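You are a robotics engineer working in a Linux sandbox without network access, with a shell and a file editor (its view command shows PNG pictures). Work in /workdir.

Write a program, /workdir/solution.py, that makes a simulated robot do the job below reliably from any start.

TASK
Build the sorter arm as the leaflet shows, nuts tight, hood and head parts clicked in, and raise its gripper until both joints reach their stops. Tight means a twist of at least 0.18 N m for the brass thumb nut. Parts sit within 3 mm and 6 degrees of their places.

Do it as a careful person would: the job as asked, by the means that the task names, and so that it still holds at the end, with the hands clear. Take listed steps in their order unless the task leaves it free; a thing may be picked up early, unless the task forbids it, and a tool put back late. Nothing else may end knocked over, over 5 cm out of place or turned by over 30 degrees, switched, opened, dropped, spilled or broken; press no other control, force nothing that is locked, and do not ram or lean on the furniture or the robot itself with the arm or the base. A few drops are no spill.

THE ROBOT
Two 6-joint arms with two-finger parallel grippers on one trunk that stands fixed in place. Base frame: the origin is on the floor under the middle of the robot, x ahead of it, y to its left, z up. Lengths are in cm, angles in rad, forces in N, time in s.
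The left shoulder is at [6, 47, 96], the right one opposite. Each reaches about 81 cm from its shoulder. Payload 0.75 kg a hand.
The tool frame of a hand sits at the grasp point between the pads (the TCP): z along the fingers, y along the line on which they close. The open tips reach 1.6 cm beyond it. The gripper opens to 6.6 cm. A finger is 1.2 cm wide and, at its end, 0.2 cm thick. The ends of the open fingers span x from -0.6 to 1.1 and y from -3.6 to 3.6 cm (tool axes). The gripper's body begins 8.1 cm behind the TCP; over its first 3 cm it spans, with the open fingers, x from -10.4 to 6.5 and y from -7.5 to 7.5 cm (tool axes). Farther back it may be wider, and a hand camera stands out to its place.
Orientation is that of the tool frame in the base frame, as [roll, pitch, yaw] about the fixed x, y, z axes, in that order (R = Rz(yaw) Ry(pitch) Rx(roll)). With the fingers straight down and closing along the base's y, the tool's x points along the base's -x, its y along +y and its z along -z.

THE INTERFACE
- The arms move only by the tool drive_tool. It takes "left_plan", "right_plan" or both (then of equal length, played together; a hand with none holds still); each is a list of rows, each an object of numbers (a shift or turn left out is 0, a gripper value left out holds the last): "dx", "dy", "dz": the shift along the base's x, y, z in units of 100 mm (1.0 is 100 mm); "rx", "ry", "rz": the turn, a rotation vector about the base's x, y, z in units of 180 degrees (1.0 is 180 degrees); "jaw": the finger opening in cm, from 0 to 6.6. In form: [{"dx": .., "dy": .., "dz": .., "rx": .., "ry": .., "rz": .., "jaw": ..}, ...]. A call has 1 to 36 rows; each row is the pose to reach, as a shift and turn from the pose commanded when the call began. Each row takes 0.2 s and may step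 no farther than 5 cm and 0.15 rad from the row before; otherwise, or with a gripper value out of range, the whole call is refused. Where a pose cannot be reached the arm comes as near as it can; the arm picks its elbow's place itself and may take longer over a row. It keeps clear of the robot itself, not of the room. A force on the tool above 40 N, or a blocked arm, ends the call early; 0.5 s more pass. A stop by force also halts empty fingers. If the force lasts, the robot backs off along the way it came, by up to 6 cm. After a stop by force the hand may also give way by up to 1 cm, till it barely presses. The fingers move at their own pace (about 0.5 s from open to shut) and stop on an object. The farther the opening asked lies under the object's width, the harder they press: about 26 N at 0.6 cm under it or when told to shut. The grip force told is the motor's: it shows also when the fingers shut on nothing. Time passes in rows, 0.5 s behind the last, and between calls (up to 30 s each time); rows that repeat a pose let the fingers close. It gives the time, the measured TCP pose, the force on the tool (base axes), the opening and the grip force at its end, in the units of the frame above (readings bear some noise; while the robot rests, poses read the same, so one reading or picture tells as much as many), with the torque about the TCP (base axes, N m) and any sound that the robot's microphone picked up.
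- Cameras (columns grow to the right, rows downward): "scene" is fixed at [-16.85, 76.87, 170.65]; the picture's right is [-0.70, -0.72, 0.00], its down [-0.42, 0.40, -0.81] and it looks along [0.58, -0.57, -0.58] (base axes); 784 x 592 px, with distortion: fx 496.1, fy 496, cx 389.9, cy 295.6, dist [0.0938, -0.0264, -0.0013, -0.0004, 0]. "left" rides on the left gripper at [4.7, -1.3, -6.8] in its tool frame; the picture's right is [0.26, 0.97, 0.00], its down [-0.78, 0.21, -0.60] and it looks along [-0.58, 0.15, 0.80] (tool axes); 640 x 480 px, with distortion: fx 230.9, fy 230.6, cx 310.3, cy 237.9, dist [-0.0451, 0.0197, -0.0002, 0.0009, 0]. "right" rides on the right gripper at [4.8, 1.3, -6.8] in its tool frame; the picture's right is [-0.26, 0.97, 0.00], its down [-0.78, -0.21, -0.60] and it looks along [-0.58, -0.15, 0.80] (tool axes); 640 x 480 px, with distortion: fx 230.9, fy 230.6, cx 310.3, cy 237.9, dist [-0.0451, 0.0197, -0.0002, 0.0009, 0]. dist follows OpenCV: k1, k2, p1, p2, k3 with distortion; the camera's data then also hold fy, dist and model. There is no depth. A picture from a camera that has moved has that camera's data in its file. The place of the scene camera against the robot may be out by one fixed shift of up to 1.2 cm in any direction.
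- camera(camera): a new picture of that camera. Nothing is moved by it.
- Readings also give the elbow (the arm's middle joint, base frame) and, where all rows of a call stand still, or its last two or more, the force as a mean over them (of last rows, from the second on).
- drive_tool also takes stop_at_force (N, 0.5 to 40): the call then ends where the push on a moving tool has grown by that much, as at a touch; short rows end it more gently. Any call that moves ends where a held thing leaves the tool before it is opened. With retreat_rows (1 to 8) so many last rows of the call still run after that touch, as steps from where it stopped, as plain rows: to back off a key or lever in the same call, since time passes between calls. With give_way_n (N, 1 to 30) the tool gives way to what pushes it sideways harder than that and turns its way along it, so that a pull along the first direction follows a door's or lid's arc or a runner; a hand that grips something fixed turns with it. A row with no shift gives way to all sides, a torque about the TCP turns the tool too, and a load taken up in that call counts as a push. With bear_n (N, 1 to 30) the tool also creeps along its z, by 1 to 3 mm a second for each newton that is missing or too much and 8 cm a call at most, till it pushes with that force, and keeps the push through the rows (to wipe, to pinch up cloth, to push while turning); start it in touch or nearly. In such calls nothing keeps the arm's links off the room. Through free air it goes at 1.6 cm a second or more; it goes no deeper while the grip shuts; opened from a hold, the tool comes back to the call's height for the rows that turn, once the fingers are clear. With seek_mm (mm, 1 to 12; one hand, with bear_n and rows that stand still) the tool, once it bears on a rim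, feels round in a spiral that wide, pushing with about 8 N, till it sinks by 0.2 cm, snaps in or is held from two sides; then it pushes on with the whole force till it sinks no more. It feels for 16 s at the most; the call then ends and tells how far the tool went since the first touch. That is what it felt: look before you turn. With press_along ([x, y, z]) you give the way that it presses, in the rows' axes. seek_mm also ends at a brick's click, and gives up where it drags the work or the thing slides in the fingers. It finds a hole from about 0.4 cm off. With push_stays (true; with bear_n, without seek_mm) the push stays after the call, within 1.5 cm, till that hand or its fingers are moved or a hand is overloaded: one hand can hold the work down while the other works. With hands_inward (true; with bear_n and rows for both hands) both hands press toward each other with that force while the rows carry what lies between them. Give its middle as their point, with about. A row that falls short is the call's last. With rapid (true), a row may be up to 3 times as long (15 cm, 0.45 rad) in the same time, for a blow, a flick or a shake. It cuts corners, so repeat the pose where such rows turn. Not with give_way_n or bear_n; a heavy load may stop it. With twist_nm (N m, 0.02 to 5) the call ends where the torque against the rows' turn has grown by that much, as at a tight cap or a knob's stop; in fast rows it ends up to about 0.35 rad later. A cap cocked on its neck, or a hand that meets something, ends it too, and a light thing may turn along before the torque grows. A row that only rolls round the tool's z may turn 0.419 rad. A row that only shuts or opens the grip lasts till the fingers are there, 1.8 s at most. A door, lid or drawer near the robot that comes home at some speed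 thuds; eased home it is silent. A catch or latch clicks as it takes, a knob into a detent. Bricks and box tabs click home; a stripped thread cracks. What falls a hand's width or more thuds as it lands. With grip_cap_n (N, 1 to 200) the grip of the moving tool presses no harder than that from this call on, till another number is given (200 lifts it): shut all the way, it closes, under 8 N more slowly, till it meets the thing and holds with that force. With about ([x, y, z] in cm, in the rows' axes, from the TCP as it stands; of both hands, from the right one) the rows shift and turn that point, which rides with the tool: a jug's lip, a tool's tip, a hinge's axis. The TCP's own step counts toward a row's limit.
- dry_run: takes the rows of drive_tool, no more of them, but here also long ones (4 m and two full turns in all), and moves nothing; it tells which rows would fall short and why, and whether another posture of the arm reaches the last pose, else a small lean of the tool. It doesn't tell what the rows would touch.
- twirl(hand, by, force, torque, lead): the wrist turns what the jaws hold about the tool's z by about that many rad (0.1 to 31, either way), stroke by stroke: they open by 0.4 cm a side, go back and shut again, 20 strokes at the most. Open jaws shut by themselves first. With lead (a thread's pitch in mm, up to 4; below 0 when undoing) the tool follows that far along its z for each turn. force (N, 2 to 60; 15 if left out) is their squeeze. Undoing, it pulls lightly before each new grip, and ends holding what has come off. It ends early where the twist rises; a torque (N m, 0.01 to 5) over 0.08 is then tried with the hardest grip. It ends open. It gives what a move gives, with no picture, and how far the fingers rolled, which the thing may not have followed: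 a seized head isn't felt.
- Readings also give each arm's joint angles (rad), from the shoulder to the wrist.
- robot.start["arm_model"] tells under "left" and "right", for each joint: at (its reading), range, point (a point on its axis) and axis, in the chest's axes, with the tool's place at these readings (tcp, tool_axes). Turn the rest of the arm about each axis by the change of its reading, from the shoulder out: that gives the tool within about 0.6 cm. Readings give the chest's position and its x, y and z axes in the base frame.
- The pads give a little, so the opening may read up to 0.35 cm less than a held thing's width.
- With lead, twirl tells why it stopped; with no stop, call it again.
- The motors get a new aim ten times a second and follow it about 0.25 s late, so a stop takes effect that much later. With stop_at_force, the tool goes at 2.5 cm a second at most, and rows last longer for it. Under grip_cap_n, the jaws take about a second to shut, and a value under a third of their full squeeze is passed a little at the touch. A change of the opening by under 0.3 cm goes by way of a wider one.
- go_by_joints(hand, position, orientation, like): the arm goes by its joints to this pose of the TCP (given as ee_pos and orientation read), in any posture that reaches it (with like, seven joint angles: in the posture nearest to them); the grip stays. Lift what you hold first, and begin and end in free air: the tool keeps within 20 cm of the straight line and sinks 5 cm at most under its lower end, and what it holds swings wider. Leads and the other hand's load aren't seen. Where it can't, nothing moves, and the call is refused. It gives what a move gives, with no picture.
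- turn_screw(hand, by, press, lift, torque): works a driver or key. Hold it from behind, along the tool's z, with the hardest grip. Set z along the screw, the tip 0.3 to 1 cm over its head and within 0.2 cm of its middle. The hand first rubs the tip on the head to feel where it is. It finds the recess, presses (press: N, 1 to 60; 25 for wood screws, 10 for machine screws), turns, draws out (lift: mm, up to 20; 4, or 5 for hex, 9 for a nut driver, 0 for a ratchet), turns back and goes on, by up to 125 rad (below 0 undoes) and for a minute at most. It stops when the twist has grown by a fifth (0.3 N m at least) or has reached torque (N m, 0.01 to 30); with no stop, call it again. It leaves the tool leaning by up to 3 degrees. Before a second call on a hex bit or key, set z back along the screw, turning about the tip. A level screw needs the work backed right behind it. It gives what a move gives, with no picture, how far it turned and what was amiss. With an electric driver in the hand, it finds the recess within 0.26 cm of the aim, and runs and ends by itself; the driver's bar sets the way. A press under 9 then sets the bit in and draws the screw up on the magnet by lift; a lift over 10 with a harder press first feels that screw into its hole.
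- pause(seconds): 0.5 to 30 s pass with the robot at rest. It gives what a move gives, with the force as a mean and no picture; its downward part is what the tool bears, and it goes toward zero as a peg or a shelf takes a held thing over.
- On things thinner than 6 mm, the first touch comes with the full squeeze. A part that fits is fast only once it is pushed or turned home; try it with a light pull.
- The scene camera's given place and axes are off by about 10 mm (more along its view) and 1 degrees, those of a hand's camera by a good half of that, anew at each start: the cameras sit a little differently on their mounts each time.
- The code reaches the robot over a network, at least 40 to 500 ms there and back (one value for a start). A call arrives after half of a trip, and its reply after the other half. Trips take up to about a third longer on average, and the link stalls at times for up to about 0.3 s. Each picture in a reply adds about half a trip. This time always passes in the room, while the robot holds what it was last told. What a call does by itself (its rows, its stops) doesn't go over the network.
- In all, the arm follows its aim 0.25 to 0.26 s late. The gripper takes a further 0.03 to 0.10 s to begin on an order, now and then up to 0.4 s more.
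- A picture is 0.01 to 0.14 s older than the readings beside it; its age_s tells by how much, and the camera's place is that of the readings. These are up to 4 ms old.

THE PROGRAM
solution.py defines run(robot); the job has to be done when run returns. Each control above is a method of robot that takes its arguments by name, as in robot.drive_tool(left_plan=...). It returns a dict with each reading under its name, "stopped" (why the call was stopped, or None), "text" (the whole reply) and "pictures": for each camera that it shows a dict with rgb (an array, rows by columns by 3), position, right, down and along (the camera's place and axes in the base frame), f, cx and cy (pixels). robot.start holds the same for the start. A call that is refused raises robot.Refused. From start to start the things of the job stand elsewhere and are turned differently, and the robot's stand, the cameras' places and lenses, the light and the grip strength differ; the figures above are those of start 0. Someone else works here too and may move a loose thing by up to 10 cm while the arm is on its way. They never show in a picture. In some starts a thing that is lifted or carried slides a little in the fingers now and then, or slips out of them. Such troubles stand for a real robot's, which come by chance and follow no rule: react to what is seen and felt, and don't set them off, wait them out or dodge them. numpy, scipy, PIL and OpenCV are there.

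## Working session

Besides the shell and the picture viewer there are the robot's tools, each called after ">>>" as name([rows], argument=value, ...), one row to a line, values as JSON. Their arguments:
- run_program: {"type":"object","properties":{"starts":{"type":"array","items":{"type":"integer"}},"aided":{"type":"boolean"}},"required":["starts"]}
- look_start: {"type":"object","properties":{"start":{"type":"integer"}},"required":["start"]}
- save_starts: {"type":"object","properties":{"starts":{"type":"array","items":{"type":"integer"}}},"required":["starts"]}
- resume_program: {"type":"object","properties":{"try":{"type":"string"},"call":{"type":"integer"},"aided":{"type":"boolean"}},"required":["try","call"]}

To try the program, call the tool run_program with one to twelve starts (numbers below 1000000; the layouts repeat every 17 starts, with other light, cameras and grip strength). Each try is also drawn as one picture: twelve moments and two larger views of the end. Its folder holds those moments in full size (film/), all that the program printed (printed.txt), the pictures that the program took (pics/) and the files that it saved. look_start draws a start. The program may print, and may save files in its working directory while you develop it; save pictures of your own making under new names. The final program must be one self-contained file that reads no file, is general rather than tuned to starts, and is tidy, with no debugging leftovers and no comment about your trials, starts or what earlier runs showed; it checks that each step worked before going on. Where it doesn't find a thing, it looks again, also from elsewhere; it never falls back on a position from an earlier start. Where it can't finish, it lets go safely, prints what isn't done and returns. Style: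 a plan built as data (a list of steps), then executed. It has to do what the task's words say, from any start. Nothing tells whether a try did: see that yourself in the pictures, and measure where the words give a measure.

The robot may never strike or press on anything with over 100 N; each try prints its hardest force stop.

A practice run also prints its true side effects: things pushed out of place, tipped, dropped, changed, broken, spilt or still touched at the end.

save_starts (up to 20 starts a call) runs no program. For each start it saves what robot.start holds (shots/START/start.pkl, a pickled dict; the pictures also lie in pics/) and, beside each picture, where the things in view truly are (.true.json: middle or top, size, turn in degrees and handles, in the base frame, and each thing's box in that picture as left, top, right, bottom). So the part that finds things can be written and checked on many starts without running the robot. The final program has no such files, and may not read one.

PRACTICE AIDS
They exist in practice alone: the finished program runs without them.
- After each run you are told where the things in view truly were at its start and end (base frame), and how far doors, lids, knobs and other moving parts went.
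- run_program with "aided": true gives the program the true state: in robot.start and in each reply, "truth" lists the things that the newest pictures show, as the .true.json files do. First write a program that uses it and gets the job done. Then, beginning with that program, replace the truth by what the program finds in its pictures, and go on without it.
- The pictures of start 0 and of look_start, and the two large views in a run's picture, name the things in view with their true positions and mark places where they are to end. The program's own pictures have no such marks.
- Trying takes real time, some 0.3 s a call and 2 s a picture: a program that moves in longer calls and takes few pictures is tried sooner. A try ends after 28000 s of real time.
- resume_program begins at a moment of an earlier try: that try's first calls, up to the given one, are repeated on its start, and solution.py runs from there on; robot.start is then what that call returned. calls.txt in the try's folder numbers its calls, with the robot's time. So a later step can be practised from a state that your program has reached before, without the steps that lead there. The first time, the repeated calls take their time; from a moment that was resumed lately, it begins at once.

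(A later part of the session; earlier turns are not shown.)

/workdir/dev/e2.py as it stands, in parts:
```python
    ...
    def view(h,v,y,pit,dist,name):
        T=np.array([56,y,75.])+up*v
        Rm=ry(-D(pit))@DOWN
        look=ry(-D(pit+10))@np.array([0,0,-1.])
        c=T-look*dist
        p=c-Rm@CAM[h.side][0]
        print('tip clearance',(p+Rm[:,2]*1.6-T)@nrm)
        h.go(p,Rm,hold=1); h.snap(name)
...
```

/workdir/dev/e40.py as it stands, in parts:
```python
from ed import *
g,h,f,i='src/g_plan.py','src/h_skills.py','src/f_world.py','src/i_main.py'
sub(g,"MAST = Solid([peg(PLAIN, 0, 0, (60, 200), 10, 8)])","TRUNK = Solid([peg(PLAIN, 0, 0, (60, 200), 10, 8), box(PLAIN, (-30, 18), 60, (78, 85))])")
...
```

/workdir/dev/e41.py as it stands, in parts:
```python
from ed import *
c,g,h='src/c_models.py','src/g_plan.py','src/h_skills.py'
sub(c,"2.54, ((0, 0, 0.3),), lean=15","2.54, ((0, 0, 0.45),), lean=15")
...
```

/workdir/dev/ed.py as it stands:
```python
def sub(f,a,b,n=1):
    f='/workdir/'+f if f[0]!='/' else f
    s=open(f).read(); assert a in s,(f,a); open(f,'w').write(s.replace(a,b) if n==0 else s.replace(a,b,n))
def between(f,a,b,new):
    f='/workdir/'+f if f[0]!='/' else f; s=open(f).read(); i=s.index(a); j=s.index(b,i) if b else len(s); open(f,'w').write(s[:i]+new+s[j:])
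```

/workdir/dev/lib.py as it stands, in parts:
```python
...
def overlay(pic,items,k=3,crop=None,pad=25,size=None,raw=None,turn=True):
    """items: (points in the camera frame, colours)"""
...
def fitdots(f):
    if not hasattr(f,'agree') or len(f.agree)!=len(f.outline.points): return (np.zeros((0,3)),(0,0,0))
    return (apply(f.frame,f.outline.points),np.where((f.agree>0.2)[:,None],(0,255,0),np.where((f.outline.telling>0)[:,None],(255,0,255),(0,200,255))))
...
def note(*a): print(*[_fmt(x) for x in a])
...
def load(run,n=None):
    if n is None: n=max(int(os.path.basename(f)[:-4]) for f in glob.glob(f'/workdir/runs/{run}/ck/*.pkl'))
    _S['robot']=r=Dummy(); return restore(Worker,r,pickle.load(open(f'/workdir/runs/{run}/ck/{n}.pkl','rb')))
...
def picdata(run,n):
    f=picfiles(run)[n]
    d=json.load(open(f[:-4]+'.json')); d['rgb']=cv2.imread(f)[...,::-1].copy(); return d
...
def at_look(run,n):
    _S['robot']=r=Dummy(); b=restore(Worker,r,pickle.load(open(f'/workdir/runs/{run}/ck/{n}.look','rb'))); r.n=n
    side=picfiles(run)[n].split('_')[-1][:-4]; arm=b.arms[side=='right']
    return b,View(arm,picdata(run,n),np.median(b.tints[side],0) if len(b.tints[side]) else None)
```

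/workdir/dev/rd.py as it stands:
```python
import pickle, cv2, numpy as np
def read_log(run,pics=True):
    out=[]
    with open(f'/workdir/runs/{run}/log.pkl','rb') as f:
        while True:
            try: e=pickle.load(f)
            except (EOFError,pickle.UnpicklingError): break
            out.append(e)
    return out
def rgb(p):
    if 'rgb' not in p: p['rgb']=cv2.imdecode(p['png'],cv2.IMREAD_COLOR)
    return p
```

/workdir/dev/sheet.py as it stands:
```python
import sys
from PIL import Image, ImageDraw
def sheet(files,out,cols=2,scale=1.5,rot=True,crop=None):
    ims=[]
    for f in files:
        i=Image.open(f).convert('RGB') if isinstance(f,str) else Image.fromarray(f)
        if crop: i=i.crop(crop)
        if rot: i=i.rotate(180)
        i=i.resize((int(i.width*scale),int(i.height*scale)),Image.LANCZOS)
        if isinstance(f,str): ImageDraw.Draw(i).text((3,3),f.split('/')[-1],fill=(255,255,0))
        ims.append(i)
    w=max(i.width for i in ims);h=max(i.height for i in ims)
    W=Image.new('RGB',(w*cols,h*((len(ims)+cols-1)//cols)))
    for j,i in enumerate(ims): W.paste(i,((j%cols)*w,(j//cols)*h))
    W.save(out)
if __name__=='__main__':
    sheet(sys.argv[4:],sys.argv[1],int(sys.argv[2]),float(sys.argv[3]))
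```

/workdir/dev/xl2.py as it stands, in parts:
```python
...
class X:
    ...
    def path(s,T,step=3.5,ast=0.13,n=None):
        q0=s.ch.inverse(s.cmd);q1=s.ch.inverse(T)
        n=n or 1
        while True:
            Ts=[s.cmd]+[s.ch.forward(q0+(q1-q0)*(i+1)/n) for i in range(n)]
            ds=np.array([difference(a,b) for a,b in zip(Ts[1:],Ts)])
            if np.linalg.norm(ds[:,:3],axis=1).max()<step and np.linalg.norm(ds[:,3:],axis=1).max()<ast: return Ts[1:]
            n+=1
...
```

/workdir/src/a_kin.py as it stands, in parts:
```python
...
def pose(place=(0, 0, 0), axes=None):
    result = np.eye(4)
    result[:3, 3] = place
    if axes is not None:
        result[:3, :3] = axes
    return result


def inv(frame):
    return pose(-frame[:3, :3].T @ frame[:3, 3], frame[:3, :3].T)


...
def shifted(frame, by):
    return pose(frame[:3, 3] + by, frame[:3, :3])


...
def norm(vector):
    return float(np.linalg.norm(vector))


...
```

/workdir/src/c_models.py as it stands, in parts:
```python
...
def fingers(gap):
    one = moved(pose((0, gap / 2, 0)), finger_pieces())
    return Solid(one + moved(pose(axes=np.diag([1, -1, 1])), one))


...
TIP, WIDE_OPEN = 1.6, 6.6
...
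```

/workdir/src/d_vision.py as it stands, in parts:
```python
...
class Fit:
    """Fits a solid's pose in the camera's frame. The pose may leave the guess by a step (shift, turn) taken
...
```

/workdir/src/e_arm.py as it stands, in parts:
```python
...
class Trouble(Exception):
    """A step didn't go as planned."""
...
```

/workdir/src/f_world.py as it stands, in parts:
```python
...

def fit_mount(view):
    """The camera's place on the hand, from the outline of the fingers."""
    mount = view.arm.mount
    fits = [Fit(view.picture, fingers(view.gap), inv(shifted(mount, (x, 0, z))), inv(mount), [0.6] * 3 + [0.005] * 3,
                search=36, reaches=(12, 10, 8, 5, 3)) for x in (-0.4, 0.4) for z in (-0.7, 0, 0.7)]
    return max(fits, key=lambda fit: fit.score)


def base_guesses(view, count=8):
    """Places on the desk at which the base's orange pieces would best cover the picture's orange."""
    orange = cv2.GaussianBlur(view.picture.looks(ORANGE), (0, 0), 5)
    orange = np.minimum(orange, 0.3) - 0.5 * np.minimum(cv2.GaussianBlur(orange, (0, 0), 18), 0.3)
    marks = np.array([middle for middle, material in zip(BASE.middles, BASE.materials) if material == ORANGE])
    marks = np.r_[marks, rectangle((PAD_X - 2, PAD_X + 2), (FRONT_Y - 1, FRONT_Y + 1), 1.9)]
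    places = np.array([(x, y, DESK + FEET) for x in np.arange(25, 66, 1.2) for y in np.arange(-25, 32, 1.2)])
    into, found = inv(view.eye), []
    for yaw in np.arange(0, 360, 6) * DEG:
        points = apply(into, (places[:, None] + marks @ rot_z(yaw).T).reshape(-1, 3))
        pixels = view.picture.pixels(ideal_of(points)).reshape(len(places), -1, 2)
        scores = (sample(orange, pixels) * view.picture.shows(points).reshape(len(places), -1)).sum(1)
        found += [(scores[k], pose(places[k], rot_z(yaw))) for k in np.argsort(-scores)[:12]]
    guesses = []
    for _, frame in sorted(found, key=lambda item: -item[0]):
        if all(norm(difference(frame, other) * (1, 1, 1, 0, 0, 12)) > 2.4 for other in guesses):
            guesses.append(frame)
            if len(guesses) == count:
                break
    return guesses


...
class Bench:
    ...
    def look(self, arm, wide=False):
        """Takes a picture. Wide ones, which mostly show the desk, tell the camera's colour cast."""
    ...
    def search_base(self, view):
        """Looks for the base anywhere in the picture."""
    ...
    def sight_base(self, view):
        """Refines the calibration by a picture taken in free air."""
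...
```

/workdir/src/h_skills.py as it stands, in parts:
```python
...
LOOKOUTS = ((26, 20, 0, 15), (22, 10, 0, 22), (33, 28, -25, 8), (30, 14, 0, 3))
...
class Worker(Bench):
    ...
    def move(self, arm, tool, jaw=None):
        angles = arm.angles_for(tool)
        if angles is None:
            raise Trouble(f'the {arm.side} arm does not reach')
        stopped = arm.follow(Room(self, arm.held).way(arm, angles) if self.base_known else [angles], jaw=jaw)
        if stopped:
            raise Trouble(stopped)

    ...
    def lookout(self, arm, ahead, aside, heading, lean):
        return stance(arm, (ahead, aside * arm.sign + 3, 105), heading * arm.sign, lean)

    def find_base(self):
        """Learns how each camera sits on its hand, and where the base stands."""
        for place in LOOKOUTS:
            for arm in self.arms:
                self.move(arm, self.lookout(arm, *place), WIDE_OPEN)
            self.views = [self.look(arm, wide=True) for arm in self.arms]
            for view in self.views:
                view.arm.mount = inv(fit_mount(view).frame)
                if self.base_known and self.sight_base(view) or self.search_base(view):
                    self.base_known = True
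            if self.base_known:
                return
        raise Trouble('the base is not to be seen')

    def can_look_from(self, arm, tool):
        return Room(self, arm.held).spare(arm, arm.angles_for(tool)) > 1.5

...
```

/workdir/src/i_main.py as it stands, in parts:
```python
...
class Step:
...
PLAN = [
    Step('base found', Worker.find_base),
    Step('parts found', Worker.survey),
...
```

```bash
cd /workdir/dev; cat > m1.py <<'E'
from lib import *
run=sys.argv[1]
L=read_log(run); ims=[]
n0=[e['n'] for e in L if e['name']=='camera'][:2]
b=load(run,min(int(os.path.basename(f)[:-4]) for f in glob.glob(f'/workdir/runs/{run}/ck/*.pkl')))
for n in n0:
    bb,v=at_look(run,n); arm=v.arm
    fit=fit_mount(v); print(n,arm.side,'given',arm.mount[:3,3],'fit',inv(fit.frame)[:3,3],'score',fit.score,fit.count,fit.found,'gap',v.gap,fit.step)
    mount=arm.mount
    for x in (-0.4,0.4):
        for z in (-0.7,0,0.7):
            f=Fit(v.picture, fingers(v.gap), inv(shifted(mount, (x, 0, z))), inv(mount), [0.6] * 3 + [0.005] * 3, search=36, reaches=(12, 10, 8, 5, 3)); print('   ',inv(f.frame)[:3,3],round(f.score,2))
    ims.append(overlay(v.picture,[fitdots(fit)],k=1.25,raw=picdata(run,n)['rgb']))
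sheet(ims,'/workdir/v/a.png',2,1,False)
E
python m1.py 035_start402
```

```text
5 left given [ 4.82 -1.25 -6.8 ] fit [ 3.88 -1.61 -6.19] score 0.6307863676188968 351 221.4060150342328 gap 6.56 [ 1.25  0.25  0.06  0.01 -0.01  0.02]
    [ 3.92 -1.69 -6.4 ] 0.57
    [ 3.96 -0.85 -6.18] 0.63
    [ 3.9  -1.64 -6.3 ] 0.59
    [ 4.35 -1.15 -7.27] 0.27
    [ 3.99 -0.81 -6.3 ] 0.6
    [ 3.88 -1.61 -6.19] 0.63
6 right given [ 4.76  1.18 -6.75] fit [ 4.95  1.33 -6.27] score 0.8614211572217026 340 292.8831934553789 gap 6.59 [-0.68 -0.13 -0.55  0.   -0.01 -0.  ]
    [ 4.77  1.34 -7.55] 0.31
    [ 4.95  1.33 -6.27] 0.86
    [ 4.95  1.33 -6.27] 0.86
    [ 5.09  1.65 -6.81] 0.58
    [ 4.95  1.33 -6.27] 0.86
    [ 4.95  1.33 -6.27] 0.86
```

View /workdir/v/a.png

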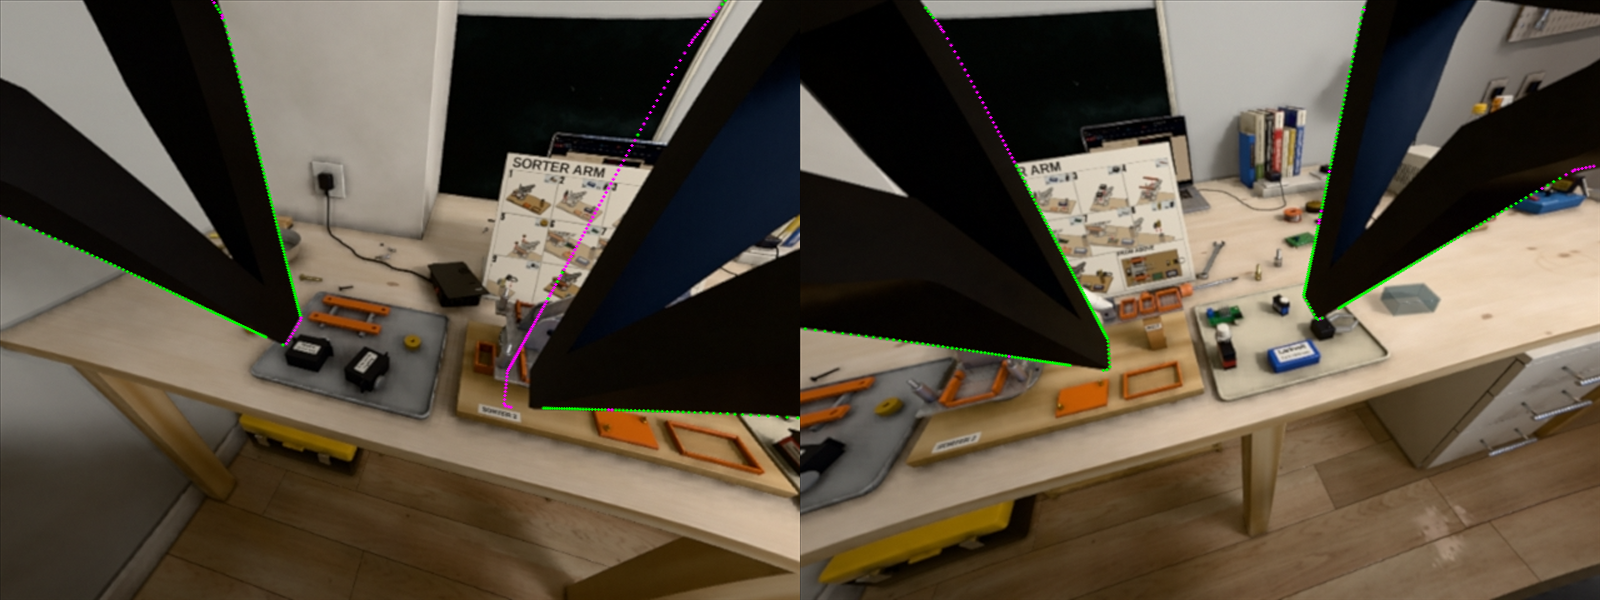

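```bash
cd /workdir/dev; cat > m2.py <<'E'
from lib import *
def fit2(view):
    mount = view.arm.mount
    fits = [Fit(view.picture, fingers(view.gap), inv(mount @ pose((0,y,d))), inv(mount), [0.8] * 3 + [0.005] * 3,
                search=45, reaches=(12, 10, 8, 5, 3)) for d in np.arange(-1.5,1.6,0.3) for y in (-0.5,0.5)]
    return max(fits, key=lambda fit: fit.score)
seen=set()
for d in sorted(glob.glob('/workdir/runs/03[0-5]_start*')):
    run=os.path.basename(d); s=run.split('start')[1]
    if s in seen or not os.path.exists(d+'/ck/6.look'): continue
    seen.add(s); out=s
    for n in (5,6):
        try: bb,v=at_look(run,n)
        except Exception as e: continue
        given=v.arm.mount
        t=time.time(); a=fit_mount(v); c=fit2(v)
        out+=f'  {v.arm.side[0]} {a.score:.2f}->{c.score:.2f} d={norm(inv(a.frame)[:3,3]-inv(c.frame)[:3,3]):.2f} off={inv(c.frame)[:3,3]-given[:3,3]} {time.time()-t:.1f}s'
    print(out,flush=True)
E
timeout 570 python m2.py
```

```text
205  l 0.72->0.72 d=0.00 off=[-0.12 -0.74 -0.98] 1.1s  r 0.80->0.80 d=0.00 off=[ 0.68  0.52 -0.68] 1.2s
206  l 0.87->0.87 d=0.00 off=[ 0.34 -0.33  0.2 ] 1.2s  r 0.90->0.90 d=0.00 off=[-0.36 -0.02  0.6 ] 1.1s
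207  l 0.83->0.83 d=0.00 off=[ 1.56 -0.39 -0.8 ] 1.1s  r 0.86->0.86 d=0.00 off=[ 0.29 -0.09  0.37] 1.1s
209  l 0.73->0.73 d=0.00 off=[-0.   -0.24 -0.6 ] 1.2s  r 0.84->0.84 d=0.00 off=[0.57 0.4  0.11] 1.1s
212  l 0.85->0.85 d=0.00 off=[ 0.27 -0.48  0.38] 1.1s  r 0.71->0.71 d=0.00 off=[ 1.67 -0.19 -1.02] 1.1s
215  l 0.85->0.85 d=0.00 off=[-0.49  0.1   0.16] 1.1s  r 0.86->0.86 d=0.00 off=[-0.2  -0.24  0.06] 1.1s
216  l 0.82->0.82 d=0.00 off=[ 0.94  0.25 -0.  ] 1.1s  r 0.84->0.84 d=0.00 off=[ 0.88 -0.27 -0.56] 1.0s
217  l 0.90->0.90 d=0.00 off=[0.09 0.21 0.08] 0.9s  r 0.82->0.82 d=0.00 off=[ 0.05  0.19 -0.12] 0.9s
218  l 0.87->0.87 d=0.00 off=[-0.25 -0.37 -0.05] 0.8s  r 0.76->0.77 d=0.00 off=[ 0.15  0.92 -0.43] 0.8s
219  l 0.84->0.84 d=0.00 off=[-0.07  0.38  0.41] 0.9s  r 0.84->0.84 d=0.00 off=[ 0.64 -0.47  0.25] 0.8s
0  l 0.83->0.83 d=0.00 off=[ 0.77 -0.79 -0.86] 0.9s  r 0.88->0.87 d=0.00 off=[0.28 0.28 0.09] 0.9s
1  l 0.84->0.84 d=0.00 off=[-0.42  0.28  0.09] 0.8s  r 0.68->0.68 d=0.00 off=[ 0.45 -0.05 -1.14] 0.9s
11  l 0.82->0.82 d=0.00 off=[ 0.4   0.   -0.68] 0.9s  r 0.79->0.80 d=0.00 off=[ 0.68 -0.04 -0.11] 0.8s
20  l 0.80->0.79 d=0.00 off=[ 1.3  -0.07 -0.28] 0.8s  r 0.84->0.83 d=0.00 off=[ 1.06  0.09 -0.17] 0.8s
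23  l 0.94->0.94 d=0.00 off=[ 0.7   0.62 -0.42] 0.8s  r 0.74->0.74 d=0.00 off=[-0.33 -0.15 -0.46] 0.9s
4  l 0.77->0.77 d=0.00 off=[-0.58  0.01 -0.08] 0.8s  r 0.86->0.86 d=0.00 off=[-0.27 -0.72  0.87] 0.8s
306  l 0.87->0.87 d=0.00 off=[-0.15 -0.15  0.15] 0.8s  r 0.89->0.89 d=0.00 off=[-0.9  -0.09  0.45] 0.8s
310  l 0.78->0.77 d=0.00 off=[ 1.13 -0.39 -0.74] 0.8s  r 0.81->0.81 d=0.00 off=[ 0.66 -0.54 -0.06] 0.9s
311  l 0.93->0.93 d=0.00 off=[-0.59  0.54  0.63] 0.9s  r 0.93->0.93 d=0.00 off=[0.05 0.08 0.07] 0.8s
312  l 0.85->0.85 d=0.00 off=[ 0.38  0.53 -0.49] 0.8s  r 0.87->0.87 d=0.00 off=[-1.02 -0.04  0.71] 0.8s
313  l 0.89->0.89 d=0.00 off=[0.08 0.15 0.51] 0.9s  r 0.76->0.77 d=0.00 off=[ 0.64 -1.13 -0.28] 0.9s
315  l 0.90->0.90 d=0.00 off=[-0.66 -0.5   0.85] 0.9s  r 0.77->0.77 d=0.00 off=[-0.07  0.17 -0.28] 0.9s
316  l 0.92->0.92 d=0.00 off=[0.01 0.2  0.68] 0.9s  r 0.86->0.86 d=0.00 off=[-0.41  0.68  0.33] 0.8s
319  l 0.81->0.81 d=0.00 off=[ 0.6  -0.36 -0.32] 0.8s  r 0.87->0.87 d=0.00 off=[ 0.02 -0.91  0.47] 0.9s
321  l 0.87->0.87 d=0.00 off=[ 0.44  0.42 -0.17] 0.9s  r 0.82->0.82 d=0.00 off=[-0.04  0.51  0.26] 0.9s
322  l 0.97->0.97 d=0.00 off=[-0.25  0.27  1.  ] 0.9s  r 0.79->0.79 d=0.00 off=[-0.25 -0.02 -0.26] 1.0s
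338  l 0.87->0.87 d=0.00 off=[0.53 0.22 0.31] 1.1s  r 0.82->0.82 d=0.00 off=[0.08 0.31 0.01] 1.1s
402  l 0.63->0.98 d=0.95 off=[-1.12  0.12  1.42] 1.1s  r 0.86->0.87 d=0.00 off=[0.19 0.14 0.48] 1.1s
406  l 0.78->0.78 d=0.01 off=[-0.41 -0.38  0.15] 1.0s  r 0.83->0.83 d=0.00 off=[-0.73 -0.06  0.43] 1.2s
410  l 0.70->0.74 d=0.05 off=[-0.59 -0.23 -0.07] 1.2s  r 0.84->0.84 d=0.00 off=[ 0.27 -0.45  0.23] 1.0s
419  l 0.82->0.83 d=0.00 off=[ 0.29  0.12 -0.63] 1.1s  r 0.89->0.89 d=0.00 off=[-0.14 -0.45  0.75] 1.1s
```

```bash
cd /workdir; cat > /tmp/e7.py <<'E'
import sys; sys.path.insert(0,'/workdir/dev')
from ed import *
between('src/f_world.py','def fit_mount(view):','def base_guesses','''def fit_mount(view):
    """The camera's place on the hand, from the outline of the fingers. The given place is least sure along the view."""
    mount = view.arm.mount
    starts = [mount @ pose((x, y, z)) for x, y in ((0, -0.6), (0, 0.6), (-0.6, 0), (0.6, 0)) for z in np.arange(-3, 3.1, 0.4)]
    fits = [Fit(view.picture, fingers(view.gap), inv(start), inv(mount), [0.8] * 3 + [0.005] * 3, (), 45, (12, 10, 8, 5, 3))
            for start in starts]
    return max(fits, key=lambda fit: fit.score)


''')
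between('src/h_skills.py','    def find_base(self):','    def can_look_from','''    def place_cameras(self):
        """Learns how each camera sits on its hand; against other backgrounds too if the fingers don't stand out."""
        for arm in self.arms:
            fits = []
            for place in LOOKOUTS:
                self.move(arm, self.lookout(arm, *place), WIDE_OPEN)
                fits.append(fit_mount(self.look(arm, wide=True)))
                note('mount', arm.side, fits[-1].score, inv(fits[-1].frame)[:3, 3])  # dev
                if fits[-1].score > 0.8:
                    break
            best = max(fits, key=lambda fit: fit.score)
            if best.score < 0.7 - 0.1 * self.attempt:
                raise Trouble(f'the {arm.side} camera does not show its fingers clearly')
            arm.mount = inv(best.frame)
            self.move(arm, self.lookout(arm, *LOOKOUTS[0]))

    def find_base(self):
        for place in LOOKOUTS:
            for arm in self.arms:
                self.move(arm, self.lookout(arm, *place), WIDE_OPEN)
            self.views = [self.look(arm, wide=True) for arm in self.arms]
            for view in self.views:
                if self.base_known and self.sight_base(view) or self.search_base(view):
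                    self.base_known = True
            if self.base_known:
                return
        raise Trouble('the base is not to be seen')

''')
sub('src/i_main.py',"    Step('base found'","    Step('cameras placed on the hands', Worker.place_cameras),\n    Step('base found'")
E
python /tmp/e7.py; cd dev; grep -n "battery" -A8 ../runs/035_start406/notes.txt | grep -v "head pan" | cut -c1-150| head -30; cat > p1.py <<'E'
from lib import *
# held part's track over a run: lowest x and height
for run in sys.argv[1:]:
    L=read_log(run); last={}
    print(run)
    for e in L:
        r=e['r']
        if e['name']=='drive_tool':
            for s in ('left','right'):
                rows=e['kw'].get(s+'_plan')
                if rows and s in last and last[s][1]<5.5 and last[s][2]>5:
                    P=np.array([last[s][0]+10*np.array([w['dx'],w['dy'],w['dz']]) for w in rows])
                    if P[:,0].min()<28 or P[:,2].max()>100: print(' ',e['n'],s,'from',last[s][0],'to',P[-1],'min x',P[P[:,0].argmin()],'top',P[:,2].max().round(1),len(rows))
        if 'left_ee_pos' in r:
            for s in ('left','right'): last[s]=(np.array(r[s+'_ee_pos']),r[s+'_finger_gap'],r[s+'_gripper_force'])
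E
python p1.py 035_start406 035_start419
```

```text
57:62 battery right -0/20 9.54 relay
62-69  at 1.00 [1.0 -0.5 -0.1|0.1 0.2 0.1]
65-72  held 1.00 [0.0 -0.0 -0.0|-0.0 0.1 -0.1] -0.05
--
79:85 battery left -0/-15 4.62 
86-94  at 0.98 [-0.4 0.3 0.4|0.5 0.1 -0.3]
035_start406
  73 right from [ 28.48 -48.42  81.23] to [ 37.36  -0.53 100.97] min x [ 28.07 -48.19  98.59] top 101.9 36
  74 right from [ 37.83  -0.83 100.88] to [28.14 12.18 82.08] min x [25.33 11.28 99.34] top 100.7 17
  98 left from [29.21 11.25 83.52] to [42.79 16.85 82.03] min x [21.99 18.75 97.86] top 98.0 36
  140 left from [29.46 29.92 82.25] to [22.57  1.04 95.6 ] min x [20.98  5.12 98.81] top 101.2 36
  141 left from [23.03  1.24 95.56] to [27.91 -2.24 88.12] min x [23.75 -0.6  93.69] top 93.7 7
  143 left from [27.9  -2.41 88.12] to [27.48 -2.04 86.61] min x [27.48 -2.04 86.61] top 89.3 5
  144 left from [27.47 -2.22 86.89] to [27.58 -2.27 86.96] min x [27.58 -2.27 86.96] top 90.1 7
  145 left from [27.57 -2.33 86.98] to [27.63 -2.33 87.01] min x [27.63 -2.33 87.01] top 90.1 7
  147 left from [27.59 -2.35 87.09] to [27.58 -2.36 86.08] min x [27.58 -2.36 86.08] top 86.6 3
  150 left from [27.57 -2.43 86.42] to [27.7  -2.12 86.22] min x [27.68 -2.5  87.41] top 89.3 7
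  151 left from [27.69 -2.24 87.02] to [27.72 -2.28 87.03] min x [27.72 -2.28 87.03] top 90.1 7
  152 left from [27.8  -2.22 87.05] to [27.78 -2.27 87.05] min x [27.78 -2.27 87.05] top 90.1 7
  154 left from [27.94 -2.34 87.02] to [27.78 -2.38 86.05] min x [27.78 -2.38 86.05] top 86.5 3
  157 left from [27.88 -2.42 86.25] to [27.44 -2.13 86.1 ] min x [27.44 -2.13 86.1 ] top 89.2 7
  159 left from [27.74 -2.39 87.01] to [27.72 -2.4  86.03] min x [27.72 -2.4  86.03] top 86.5 3
  160 left from [27.68 -2.43 86.26] to [27.68 -2.43 85.86] min x [27.68 -2.43 85.86] top 85.9 2
  161 left from [27.72 -2.36 85.7 ] to [27.72 -2.36 85.3 ] min x [27.72 -2.36 85.3 ] top 85.3 2
  162 left from [27.73 -2.41 85.28] to [27.73 -2.41 84.88] min x [27.73 -2.41 84.88] top 84.9 2
  165 left from [27.75 -2.42 85.28] to [27.75 -2.42 85.28] min x [27.75 -2.42 85.28] top 85.3 3
  178 left from [30.29 42.07 82.38] to [25.58 -2.38 90.13] min x [20.74  5.   91.7 ] top 92.3 29
  180 left from [26.13 -2.26 89.99] to [25.97 -2.02 88.8 ] min x [25.97 -2.02 88.8 ] top 90.2 4
  181 left from [26.17 -2.1  89.1 ] to [26.11 -2.16 89.14] min x [26.11 -2.16 89.14] top 92.2 7
  182 left from [26.15 -2.23 88.98] to [26.1  -2.23 89.08] min x [26.1  -2.23 89.08] top 92.2 7
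  184 left from [26.11 -2.18 88.96] to [26.07 -2.21 88.04] min x [26.07 -2.21 88.04] top 88.6 3
  185 left from [26.08 -2.28 88.34] to [26.08 -2.28 87.94] min x [26.08 -2.28 87.94] top 87.9 2
  188 left from [26.09 -2.26 88.12] to [26.09 -2.26 88.12] min x [26.09 -2.26 88.12] top 88.1 3
  198 right from [26.64 -1.85 87.62] to [26.81 -1.46 93.39] min x [26.71 -1.69 88.55] top 93.4 7
  200 right from [26.63 -1.82 91.45] to [39.23 -3.25 88.72] min x [25.58 -2.03 98.75] top 98.8 36
  237 left from [38.41 43.82 81.74] to [26.75 -2.19 88.68] min x [23.48  5.03 98.62] top 100.6 33
  239 left from [27.1 -2.1 89.2] to [27.21 -2.15 88.35] min x [27.2  -2.15 89.36] top 89.4 3
  240 left from [27.25 -2.26 88.44] to [27.39 -2.2  88.43] min x [27.39 -2.2  88.43] top 91.5 7
  241 left from [27.44 -2.15 88.24] to [27.49 -2.14 88.32] min x [27.49 -2.14 88.32] top 91.4 7
  243 left from [27.48 -2.04 88.12] to [27.52 -2.11 87.24] min x [27.52 -2.09 87.75] top 87.7 3
  244 left from [27.54 -2.13 87.47] to [27.54 -2.13 87.07] min x [27.54 -2.13 87.07] top 87.1 2
  245 left from [27.56 -2.19 87.06] to [27.56 -2.19 86.66] min x [27.56 -2.19 86.66] top 86.7 2
  246 left from [27.59 -2.17 86.64] to [27.59 -2.17 86.24] min x [27.59 -2.17 86.24] top 86.2 2
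  249 left from [27.64 -2.26 86.71] to [27.64 -2.26 86.71] min x [27.64 -2.26 86.71] top 86.7 3
  291 left from [44.45 29.8  81.39] to [26.25 -7.22 90.85] min x [25.4  -5.03 98.47] top 100.2 28
  293 left from [26.94 -7.28 90.33] to [26.67 -7.27 87.2 ] min x [26.67 -7.27 87.2 ] top 89.3 5
  294 left from [26.68 -7.26 88.24] to [26.73 -7.31 88.44] min x [26.73 -7.31 88.44] top 89.8 5
  295 left from [26.74 -7.3  88.06] to [26.76 -7.33 88.26] min x [26.76 -7.33 88.26] top 89.6 5
  297 left from [26.73 -7.28 88.06] to [26.71 -7.42 90.17] min x [26.71 -7.42 90.17] top 91.5 6
  298 left from [26.54 -7.33 89.28] to [26.6  -7.31 89.08] min x [26.6  -7.31 89.08] top 90.4 5
  299 left from [26.6  -7.45 89.8 ] to [26.63 -7.38 89.6 ] min x [26.63 -7.38 89.6 ] top 91.0 5
  301 left from [26.63 -7.45 90.15] to [26.3  -7.02 87.98] min x [26.3  -7.02 87.98] top 90.9 5
  302 left from [26.42 -6.99 88.5 ] to [26.4  -7.04 88.61] min x [26.4  -7.04 88.61] top 91.9 7
  303 left from [26.4  -7.04 88.17] to [26.39 -7.07 88.37] min x [26.39 -7.07 88.37] top 91.7 7
  305 left from [26.44 -7.13 88.57] to [26.43 -7.13 87.65] min x [26.42 -7.13 88.15] top 88.2 3
  307 left from [26.49 -7.13 88.08] to [26.49 -7.13 88.08] min x [26.49 -7.13 88.08] top 88.1 4
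  308 left from [26.55 -7.07 88.05] to [26.55 -7.07 88.05] min x [26.55 -7.07 88.05] top 88.0 4
  309 left from [26.59 -7.08 88.03] to [26.59 -7.08 88.03] min x [26.59 -7.08 88.03] top 88.0 4
  310 left from [26.7  -7.07 88.02] to [26.7  -7.07 88.02] min x [26.7  -7.07 88.02] top 88.0 4
  311 left from [26.73 -7.14 87.99] to [26.73 -7.14 87.99] min x [26.73 -7.14 87.99] top 88.0 4
  314 left from [26.73 -7.25 88.  ] to [26.67 -7.22 87.83] min x [26.67 -7.22 87.83] top 87.8 2
  317 left from [26.72 -7.25 88.01] to [26.72 -7.25 88.01] min x [26.72 -7.25 88.01] top 88.0 3
  326 right from [26.3  -6.86 88.03] to [26.3  -6.86 88.03] min x [26.3  -6.86 88.03] top 88.0 5
  327 right from [26.27 -7.03 87.97] to [26.27 -7.03 87.97] min x [26.27 -7.03 87.97] top 88.0 5
  328 right from [26.1  -7.04 87.95] to [26.1  -7.04 87.95] min x [26.1  -7.04 87.95] top 88.0 5
  329 right from [25.96 -6.92 87.96] to [25.96 -6.92 87.96] min x [25.96 -6.92 87.96] top 88.0 5
  330 right from [26.03 -6.79 87.94] to [26.03 -6.79 87.94] min x [26.03 -6.79 87.94] top 87.9 3
  334 right from [26.33 -6.9  88.01] to [26.33 -6.9  88.01] min x [26.33 -6.9  88.01] top 88.0 5
  335 right from [26.27 -7.05 87.96] to [26.27 -7.05 87.96] min x [26.27 -7.05 87.96] top 88.0 5
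  336 right from [26.06 -7.06 87.94] to [26.06 -7.06 87.94] min x [26.06 -7.06 87.94] top 87.9 5
  337 right from [25.95 -6.91 87.95] to [25.95 -6.91 87.95] min x [25.95 -6.91 87.95] top 88.0 5
  338 right from [26.04 -6.74 87.92] to [26.04 -6.74 87.92] min x [26.04 -6.74 87.92] top 87.9 3
  346 right from [26.32 -6.87 88.03] to [26.32 -6.87 88.03] min x [26.32 -6.87 88.03] top 88.0 5
  347 right from [26.25 -7.06 87.93] to [26.25 -7.06 87.93] min x [26.25 -7.06 87.93] top 87.9 5
  348 right from [26.08 -7.04 87.94] to [26.08 -7.04 87.94] min x [26.08 -7.04 87.94] top 87.9 5
  349 right from [25.97 -6.87 87.94] to [25.97 -6.87 87.94] min x [25.97 -6.87 87.94] top 87.9 5
  350 right from [26.05 -6.75 87.96] to [26.05 -6.75 87.96] min x [26.05 -6.75 87.96] top 88.0 3
  356 right from [26.3  -6.87 87.74] to [26.3  -6.87 87.74] min x [26.3  -6.87 87.74] top 87.7 5
  357 right from [26.24 -7.03 87.73] to [26.24 -7.03 87.73] min x [26.24 -7.03 87.73] top 87.7 5
  358 right from [26.07 -7.05 87.71] to [26.07 -7.05 87.71] min x [26.07 -7.05 87.71] top 87.7 5
  359 right from [25.98 -6.91 87.72] to [25.98 -6.91 87.72] min x [25.98 -6.91 87.72] top 87.7 5
  360 right from [26.05 -6.77 87.72] to [26.05 -6.77 87.72] min x [26.05 -6.77 87.72] top 87.7 3
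  364 right from [26.33 -6.88 87.81] to [26.33 -6.88 87.81] min x [26.33 -6.88 87.81] top 87.8 5
  365 right from [26.28 -7.06 87.75] to [26.28 -7.06 87.75] min x [26.28 -7.06 87.75] top 87.8 5
  366 right from [26.08 -7.08 87.75] to [26.08 -7.08 87.75] min x [26.08 -7.08 87.75] top 87.8 5
  367 right from [25.98 -6.92 87.74] to [25.98 -6.92 87.74] min x [25.98 -6.92 87.74] top 87.7 5
  368 right from [26.03 -6.78 87.74] to [26.03 -6.78 87.74] min x [26.03 -6.78 87.74] top 87.7 3
  372 right from [26.4  -6.9  87.81] to [26.4  -6.9  87.81] min x [26.4  -6.9  87.81] top 87.8 5
  373 right from [26.34 -7.16 87.78] to [26.34 -7.16 87.78] min x [26.34 -7.16 87.78] top 87.8 5
  374 right from [26.02 -7.12 87.76] to [26.02 -7.12 87.76] min x [26.02 -7.12 87.76] top 87.8 5
  375 right from [25.93 -6.91 87.75] to [25.93 -6.91 87.75] min x [25.93 -6.91 87.75] top 87.8 5
  376 right from [26.02 -6.72 87.77] to [26.02 -6.72 87.77] min x [26.02 -6.72 87.77] top 87.8 3
  384 right from [26.32 -6.87 87.86] to [26.32 -6.87 87.86] min x [26.32 -6.87 87.86] top 87.9 5
  385 right from [26.41 -7.22 87.8 ] to [26.41 -7.22 87.8 ] min x [26.41 -7.22 87.8 ] top 87.8 5
  386 right from [26.03 -7.14 87.73] to [26.03 -7.14 87.73] min x [26.03 -7.14 87.73] top 87.7 5
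  387 right from [25.86 -6.93 87.74] to [25.86 -6.93 87.74] min x [25.86 -6.93 87.74] top 87.7 5
  388 right from [26.   -6.69 87.76] to [26.   -6.69 87.76] min x [26.   -6.69 87.76] top 87.8 3
  394 right from [26.36 -6.9  87.7 ] to [26.36 -6.9  87.7 ] min x [26.36 -6.9  87.7 ] top 87.7 5
  395 right from [26.39 -7.22 87.61] to [26.39 -7.22 87.61] min x [26.39 -7.22 87.61] top 87.6 5
  396 right from [26.05 -7.13 87.59] to [26.05 -7.13 87.59] min x [26.05 -7.13 87.59] top 87.6 5
  397 right from [25.89 -6.91 87.58] to [25.89 -6.91 87.58] min x [25.89 -6.91 87.58] top 87.6 5
  398 right from [26.   -6.73 87.58] to [26.   -6.73 87.58] min x [26.   -6.73 87.58] top 87.6 3
  402 right from [26.34 -6.88 87.68] to [26.34 -6.88 87.68] min x [26.34 -6.88 87.68] top 87.7 5
  403 right from [26.66 -7.5  87.6 ] to [26.66 -7.5  87.6 ] min x [26.66 -7.5  87.6 ] top 87.6 3
  407 right from [26.29 -6.92 87.69] to [26.29 -6.92 87.69] min x [26.29 -6.92 87.69] top 87.7 5
  408 right from [26.29 -6.92 87.69] to [26.29 -6.92 87.69] min x [26.29 -6.92 87.69] top 87.7 5
  409 right from [26.3  -6.92 87.69] to [26.3  -6.92 87.69] min x [26.3  -6.92 87.69] top 87.7 5
  410 right from [26.3  -6.93 87.69] to [26.3  -6.93 87.69] min x [26.3  -6.93 87.69] top 87.7 5
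  411 right from [26.3  -6.93 87.69] to [26.3  -6.93 87.69] min x [26.3  -6.93 87.69] top 87.7 5
  412 right from [26.32 -6.94 87.69] to [26.32 -6.94 87.69] min x [26.32 -6.94 87.69] top 87.7 5
  413 right from [26.33 -6.95 87.69] to [26.33 -6.95 87.69] min x [26.33 -6.95 87.69] top 87.7 5
  414 right from [26.34 -6.95 87.69] to [26.34 -6.95 87.69] min x [26.34 -6.95 87.69] top 87.7 5
  415 right from [26.36 -6.97 87.69] to [26.36 -6.97 87.69] min x [26.36 -6.97 87.69] top 87.7 5
  416 right from [26.35 -6.97 87.69] to [26.35 -6.97 87.69] min x [26.35 -6.97 87.69] top 87.7 5
  417 right from [26.36 -6.98 87.69] to [26.36 -6.98 87.69] min x [26.36 -6.98 87.69] top 87.7 5
  418 right from [26.38 -6.99 87.69] to [26.38 -6.99 87.69] min x [26.38 -6.99 87.69] top 87.7 5
  419 right from [26.39 -7.   87.69] to [26.39 -7.   87.69] min x [26.39 -7.   87.69] top 87.7 5
  420 right from [26.41 -7.01 87.69] to [26.41 -7.01 87.69] min x [26.41 -7.01 87.69] top 87.7 5
  421 right from [26.43 -7.02 87.68] to [26.43 -7.02 87.68] min x [26.43 -7.02 87.68] top 87.7 5
  422 right from [26.43 -7.03 87.68] to [26.43 -7.03 87.68] min x [26.43 -7.03 87.68] top 87.7 5
  423 right from [26.43 -7.03 87.68] to [26.43 -7.03 87.68] min x [26.43 -7.03 87.68] top 87.7 5
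  424 right from [26.43 -7.04 87.68] to [26.43 -7.04 87.68] min x [26.43 -7.04 87.68] top 87.7 5
  425 right from [26.43 -7.04 87.67] to [26.43 -7.04 87.67] min x [26.43 -7.04 87.67] top 87.7 5
  426 right from [26.43 -7.05 87.67] to [26.43 -7.05 87.67] min x [26.43 -7.05 87.67] top 87.7 5
  428 right from [26.44 -7.06 87.67] to [26.44 -7.06 87.67] min x [26.44 -7.06 87.67] top 87.7 3
  432 right from [26.46 -6.95 87.71] to [26.46 -6.95 87.71] min x [26.46 -6.95 87.71] top 87.7 5
  433 right from [26.46 -6.95 87.71] to [26.46 -6.95 87.71] min x [26.46 -6.95 87.71] top 87.7 5
  434 right from [26.45 -6.95 87.71] to [26.45 -6.95 87.71] min x [26.45 -6.95 87.71] top 87.7 5
  435 right from [26.44 -6.95 87.71] to [26.44 -6.95 87.71] min x [26.44 -6.95 87.71] top 87.7 5
  436 right from [26.43 -6.96 87.71] to [26.43 -6.96 87.71] min x [26.43 -6.96 87.71] top 87.7 5
  437 right from [26.43 -6.96 87.71] to [26.43 -6.96 87.71] min x [26.43 -6.96 87.71] top 87.7 5
  439 right from [26.43 -6.97 87.71] to [26.43 -6.97 87.71] min x [26.43 -6.97 87.71] top 87.7 3
  457 left from [33.96 53.82 81.1 ] to [26.26 -2.54 90.52] min x [22.78  4.77 98.5 ] top 100.6 36
  458 left from [26.34 -1.76 90.72] to [26.25 -1.46 89.14] min x [26.25 -1.46 89.14] top 89.1 2
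  460 left from [26.44 -1.85 89.51] to [26.26 -2.06 88.67] min x [26.23 -2.23 91.27] top 91.3 6
  461 left from [26.5  -2.1  88.38] to [26.57 -2.07 88.5 ] min x [26.57 -2.07 88.5 ] top 91.5 7
  462 left from [26.47 -2.04 88.49] to [26.55 -2.03 88.56] min x [26.55 -2.03 88.56] top 91.5 7
  464 left from [26.53 -2.05 88.52] to [26.57 -2.01 87.57] min x [26.57 -2.01 87.57] top 88.1 3
  465 left from [26.59 -2.08 87.77] to [26.59 -2.08 87.37] min x [26.59 -2.08 87.37] top 87.4 2
  466 left from [26.6  -2.07 87.34] to [26.6  -2.07 86.94] min x [26.6  -2.07 86.94] top 86.9 2
  469 left from [26.69 -2.19 87.42] to [26.69 -2.19 87.42] min x [26.69 -2.19 87.42] top 87.4 3
  479 right from [26.43 -2.25 87.48] to [26.51 -1.99 93.29] min x [26.49 -2.1  88.41] top 93.3 7
  481 right from [26.41 -2.32 91.4 ] to [38.19 -9.07 87.86] min x [22.98 -9.78 90.54] top 91.4 22
  656 right from [ 43.01 -20.34  82.76] to [27.72 11.4  80.53] min x [23.34  3.82 98.07] top 99.4 32
  658 right from [28.17 11.76 81.46] to [27.76 11.7  80.49] min x [27.76 11.7  80.49] top 83.6 6
  662 right from [27.96 11.44 80.36] to [27.98 11.52 79.52] min x [27.98 11.52 79.52] top 80.0 3
  663 right from [27.96 11.46 79.52] to [27.96 11.46 79.12] min x [27.96 11.46 79.12] top 79.1 2
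  680 left from [28.97 11.71 83.21] to [42.69 17.   82.4 ] min x [27.19 13.14 98.67] top 98.7 34
  723 right from [ 42.63 -33.69  83.25] to [ 29.96 -19.26  97.86] min x [ 24.83 -26.17 100.4 ] top 100.4 36
  724 right from [ 30.4  -19.45  98.63] to [ 24.86  11.65 100.23] min x [ 24.86  11.65 100.23] top 106.9 36
  725 right from [25.15 11.75 99.73] to [26.39 14.   84.81] min x [22.57 10.77 90.25] top 97.1 17
  727 right from [26.03 13.73 83.03] to [26.03 13.29 80.02] min x [26.03 13.29 80.02] top 83.2 5
  728 right from [26.19 13.56 81.86] to [26.15 13.6  81.99] min x [26.15 13.6  81.99] top 85.6 7
  730 right from [26.16 13.67 82.34] to [26.11 13.63 81.11] min x [26.11 13.63 81.11] top 81.7 3
  731 right from [26.17 13.52 81.02] to [26.17 13.53 80.62] min x [26.17 13.53 80.62] top 80.6 2
  734 right from [26.22 13.66 81.02] to [26.22 13.66 81.02] min x [26.22 13.66 81.02] top 81.0 3
  745 left from [26.94 13.44 80.67] to [27.01 12.8  85.87] min x [27.01 12.8  85.87] top 85.9 6
  747 left from [26.92 13.41 84.62] to [ 30.23  14.97 104.37] min x [ 20.34  21.33 104.39] top 104.4 36
  748 left from [ 30.32  14.45 105.32] to [42.35  9.53 85.41] min x [ 30.95  14.28 105.33] top 105.6 23
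  770 left from [42.04  6.63 84.45] to [ 25.02  40.37 103.87] min x [ 25.02  40.37 103.87] top 104.9 25
  780 right from [ 28.63 -22.85  82.01] to [25.78 -2.5  89.25] min x [25.77 -2.51 90.45] top 94.6 18
  782 right from [26.22 -2.15 89.96] to [26.38 -2.24 89.15] min x [26.38 -2.24 89.15] top 92.0 6
  783 right from [26.4  -2.22 89.15] to [26.41 -2.18 89.17] min x [26.41 -2.18 89.17] top 92.0 7
  785 right from [26.44 -2.08 89.22] to [26.43 -2.09 88.23] min x [26.43 -2.1  88.72] top 88.7 3
  786 right from [26.41 -2.13 88.17] to [26.41 -2.13 87.77] min x [26.41 -2.13 87.77] top 87.8 2
  789 right from [26.42 -2.18 88.03] to [26.42 -2.18 88.03] min x [26.42 -2.18 88.03] top 88.0 3
  792 left from [ 25.33  39.7  105.94] to [26.71 -2.81 92.89] min x [ 17.77  42.23 105.77] top 106.4 27
  800 left from [26.86 -2.27 88.34] to [26.99 -2.45 94.26] min x [26.92 -2.39 89.35] top 94.3 7
  802 left from [26.88 -2.29 92.37] to [35.5  16.23 87.61] min x [23.61  5.21 91.37] top 92.4 25
  826 right from [ 35.42 -27.19  83.32] to [25.72 -2.23 90.36] min x [25.71 -2.24 91.56] top 99.5 22
  828 right from [26.33 -1.81 91.25] to [26.39 -1.88 90.36] min x [26.39 -1.88 90.36] top 91.7 4
  830 right from [26.48 -1.93 90.37] to [26.46 -1.88 89.39] min x [26.46 -1.89 89.88] top 89.9 3
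  831 right from [26.52 -1.87 89.39] to [26.52 -1.87 88.99] min x [26.52 -1.87 88.99] top 89.0 2
  834 right from [26.49 -1.95 89.34] to [26.49 -1.95 89.34] min x [26.49 -1.95 89.34] top 89.3 3
  846 left from [26.95 -2.32 89.49] to [27.02 -2.48 95.58] min x [27.   -2.43 90.51] top 95.6 7
  848 left from [27.   -2.42 93.66] to [35.73 18.25 88.86] min x [23.6   5.27 98.21] top 98.5 26
  872 right from [ 39.31 -45.44  81.59] to [25.68 -2.08 89.01] min x [21.71 -8.63 98.36] top 99.6 31
  874 right from [26.35 -2.04 89.76] to [26.4  -2.08 88.99] min x [26.4  -2.08 88.99] top 90.3 4
  876 right from [26.51 -2.14 89.02] to [26.49 -2.13 88.  ] min x [26.49 -2.13 88.  ] top 88.5 3
  877 right from [26.54 -2.17 88.01] to [26.54 -2.17 87.61] min x [26.54 -2.17 87.61] top 87.6 2
  880 right from [26.61 -2.07 87.99] to [26.61 -2.07 87.99] min x [26.61 -2.07 87.99] top 88.0 3
  893 left from [27.15 -2.04 88.08] to [27.22 -2.26 94.14] min x [27.21 -2.17 89.1 ] top 94.1 7
  895 left from [27.18 -2.02 92.07] to [36.52 21.32 87.42] min x [23.23  5.55 93.4 ] top 94.4 23
035_start419
  62 left from [46.1  -0.25 87.85] to [ 47.56  13.5  103.58] min x [ 42.81   3.12 104.3 ] top 104.3 36
  63 left from [ 48.16  12.87 104.71] to [52.36 16.61 85.44] min x [ 48.27  13.24 104.7 ] top 104.7 30
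```

```bash
cd /workdir && cat src/i_main.py
```

```text
# ---------------------------------------------------------------- the job

@dataclass(frozen=True)
class Step:
    goal: str
    skill: object
    seat: Seat = None


PLAN = [
    Step('cameras placed on the hands', Worker.place_cameras),
    Step('base found', Worker.find_base),
    Step('parts found', Worker.survey),
    Step('turret servo in its pocket', Worker.put, TURRET_POCKET),
    Step('battery in its bay', Worker.put, BATTERY_BAY),
    *(Step(f'large servo {k} in its cradle', Worker.put, seat) for k, seat in enumerate(CRADLES, 1)),
    *(Step(f'strap {k} on its posts', Worker.put, seat) for k, seat in enumerate(STRAP_POSTS, 1)),
    *(Step(f'thumb nut {k} {goal}', skill, seat) for k, seat in enumerate(STUDS, 1)
      for goal, skill in (('on its stud', Worker.start_nut), ('tight', Worker.tighten))),
    Step('servo board on its pins', Worker.put, BOARD_PINS),
    *(Step(f'{seat.kind} {goal}', skill, seat) for seat in (HOOD_PAD, *HEAD_POCKETS)
      for goal, skill in (('in its place', Worker.put), ('clicked in', Worker.click))),
    Step('arm raised to its stops', Worker.lift_arm),
    Step('hands clear', Worker.stand_clear),
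]
ATTEMPTS = 12


def carry_out(worker, step):
    worker.setbacks, worker.choice, worker.base_hidden = [], None, False
    for attempt in range(ATTEMPTS):
        worker.attempt = attempt
        try:
            if attempt:
                worker.recover()
            step.skill(worker, *[step.seat] if step.seat else [])
            return True
        except (Trouble, worker.robot.Refused, ValueError) as trouble:
            print(f'{step.goal}: {trouble}')
            note('TROUBLE', step.goal, trouble)  # dev
            mark('trouble')  # dev
    return False


def run(robot):
    worker = Worker(robot)
    for number, step in enumerate(PLAN):
        if not carry_out(worker, step):
            carry_out(worker, PLAN[-1])
            print('Not done:', ', '.join(step.goal for step in PLAN[number:-1]) or step.goal)
            return
    print('The sorter arm is built and raised.')
```

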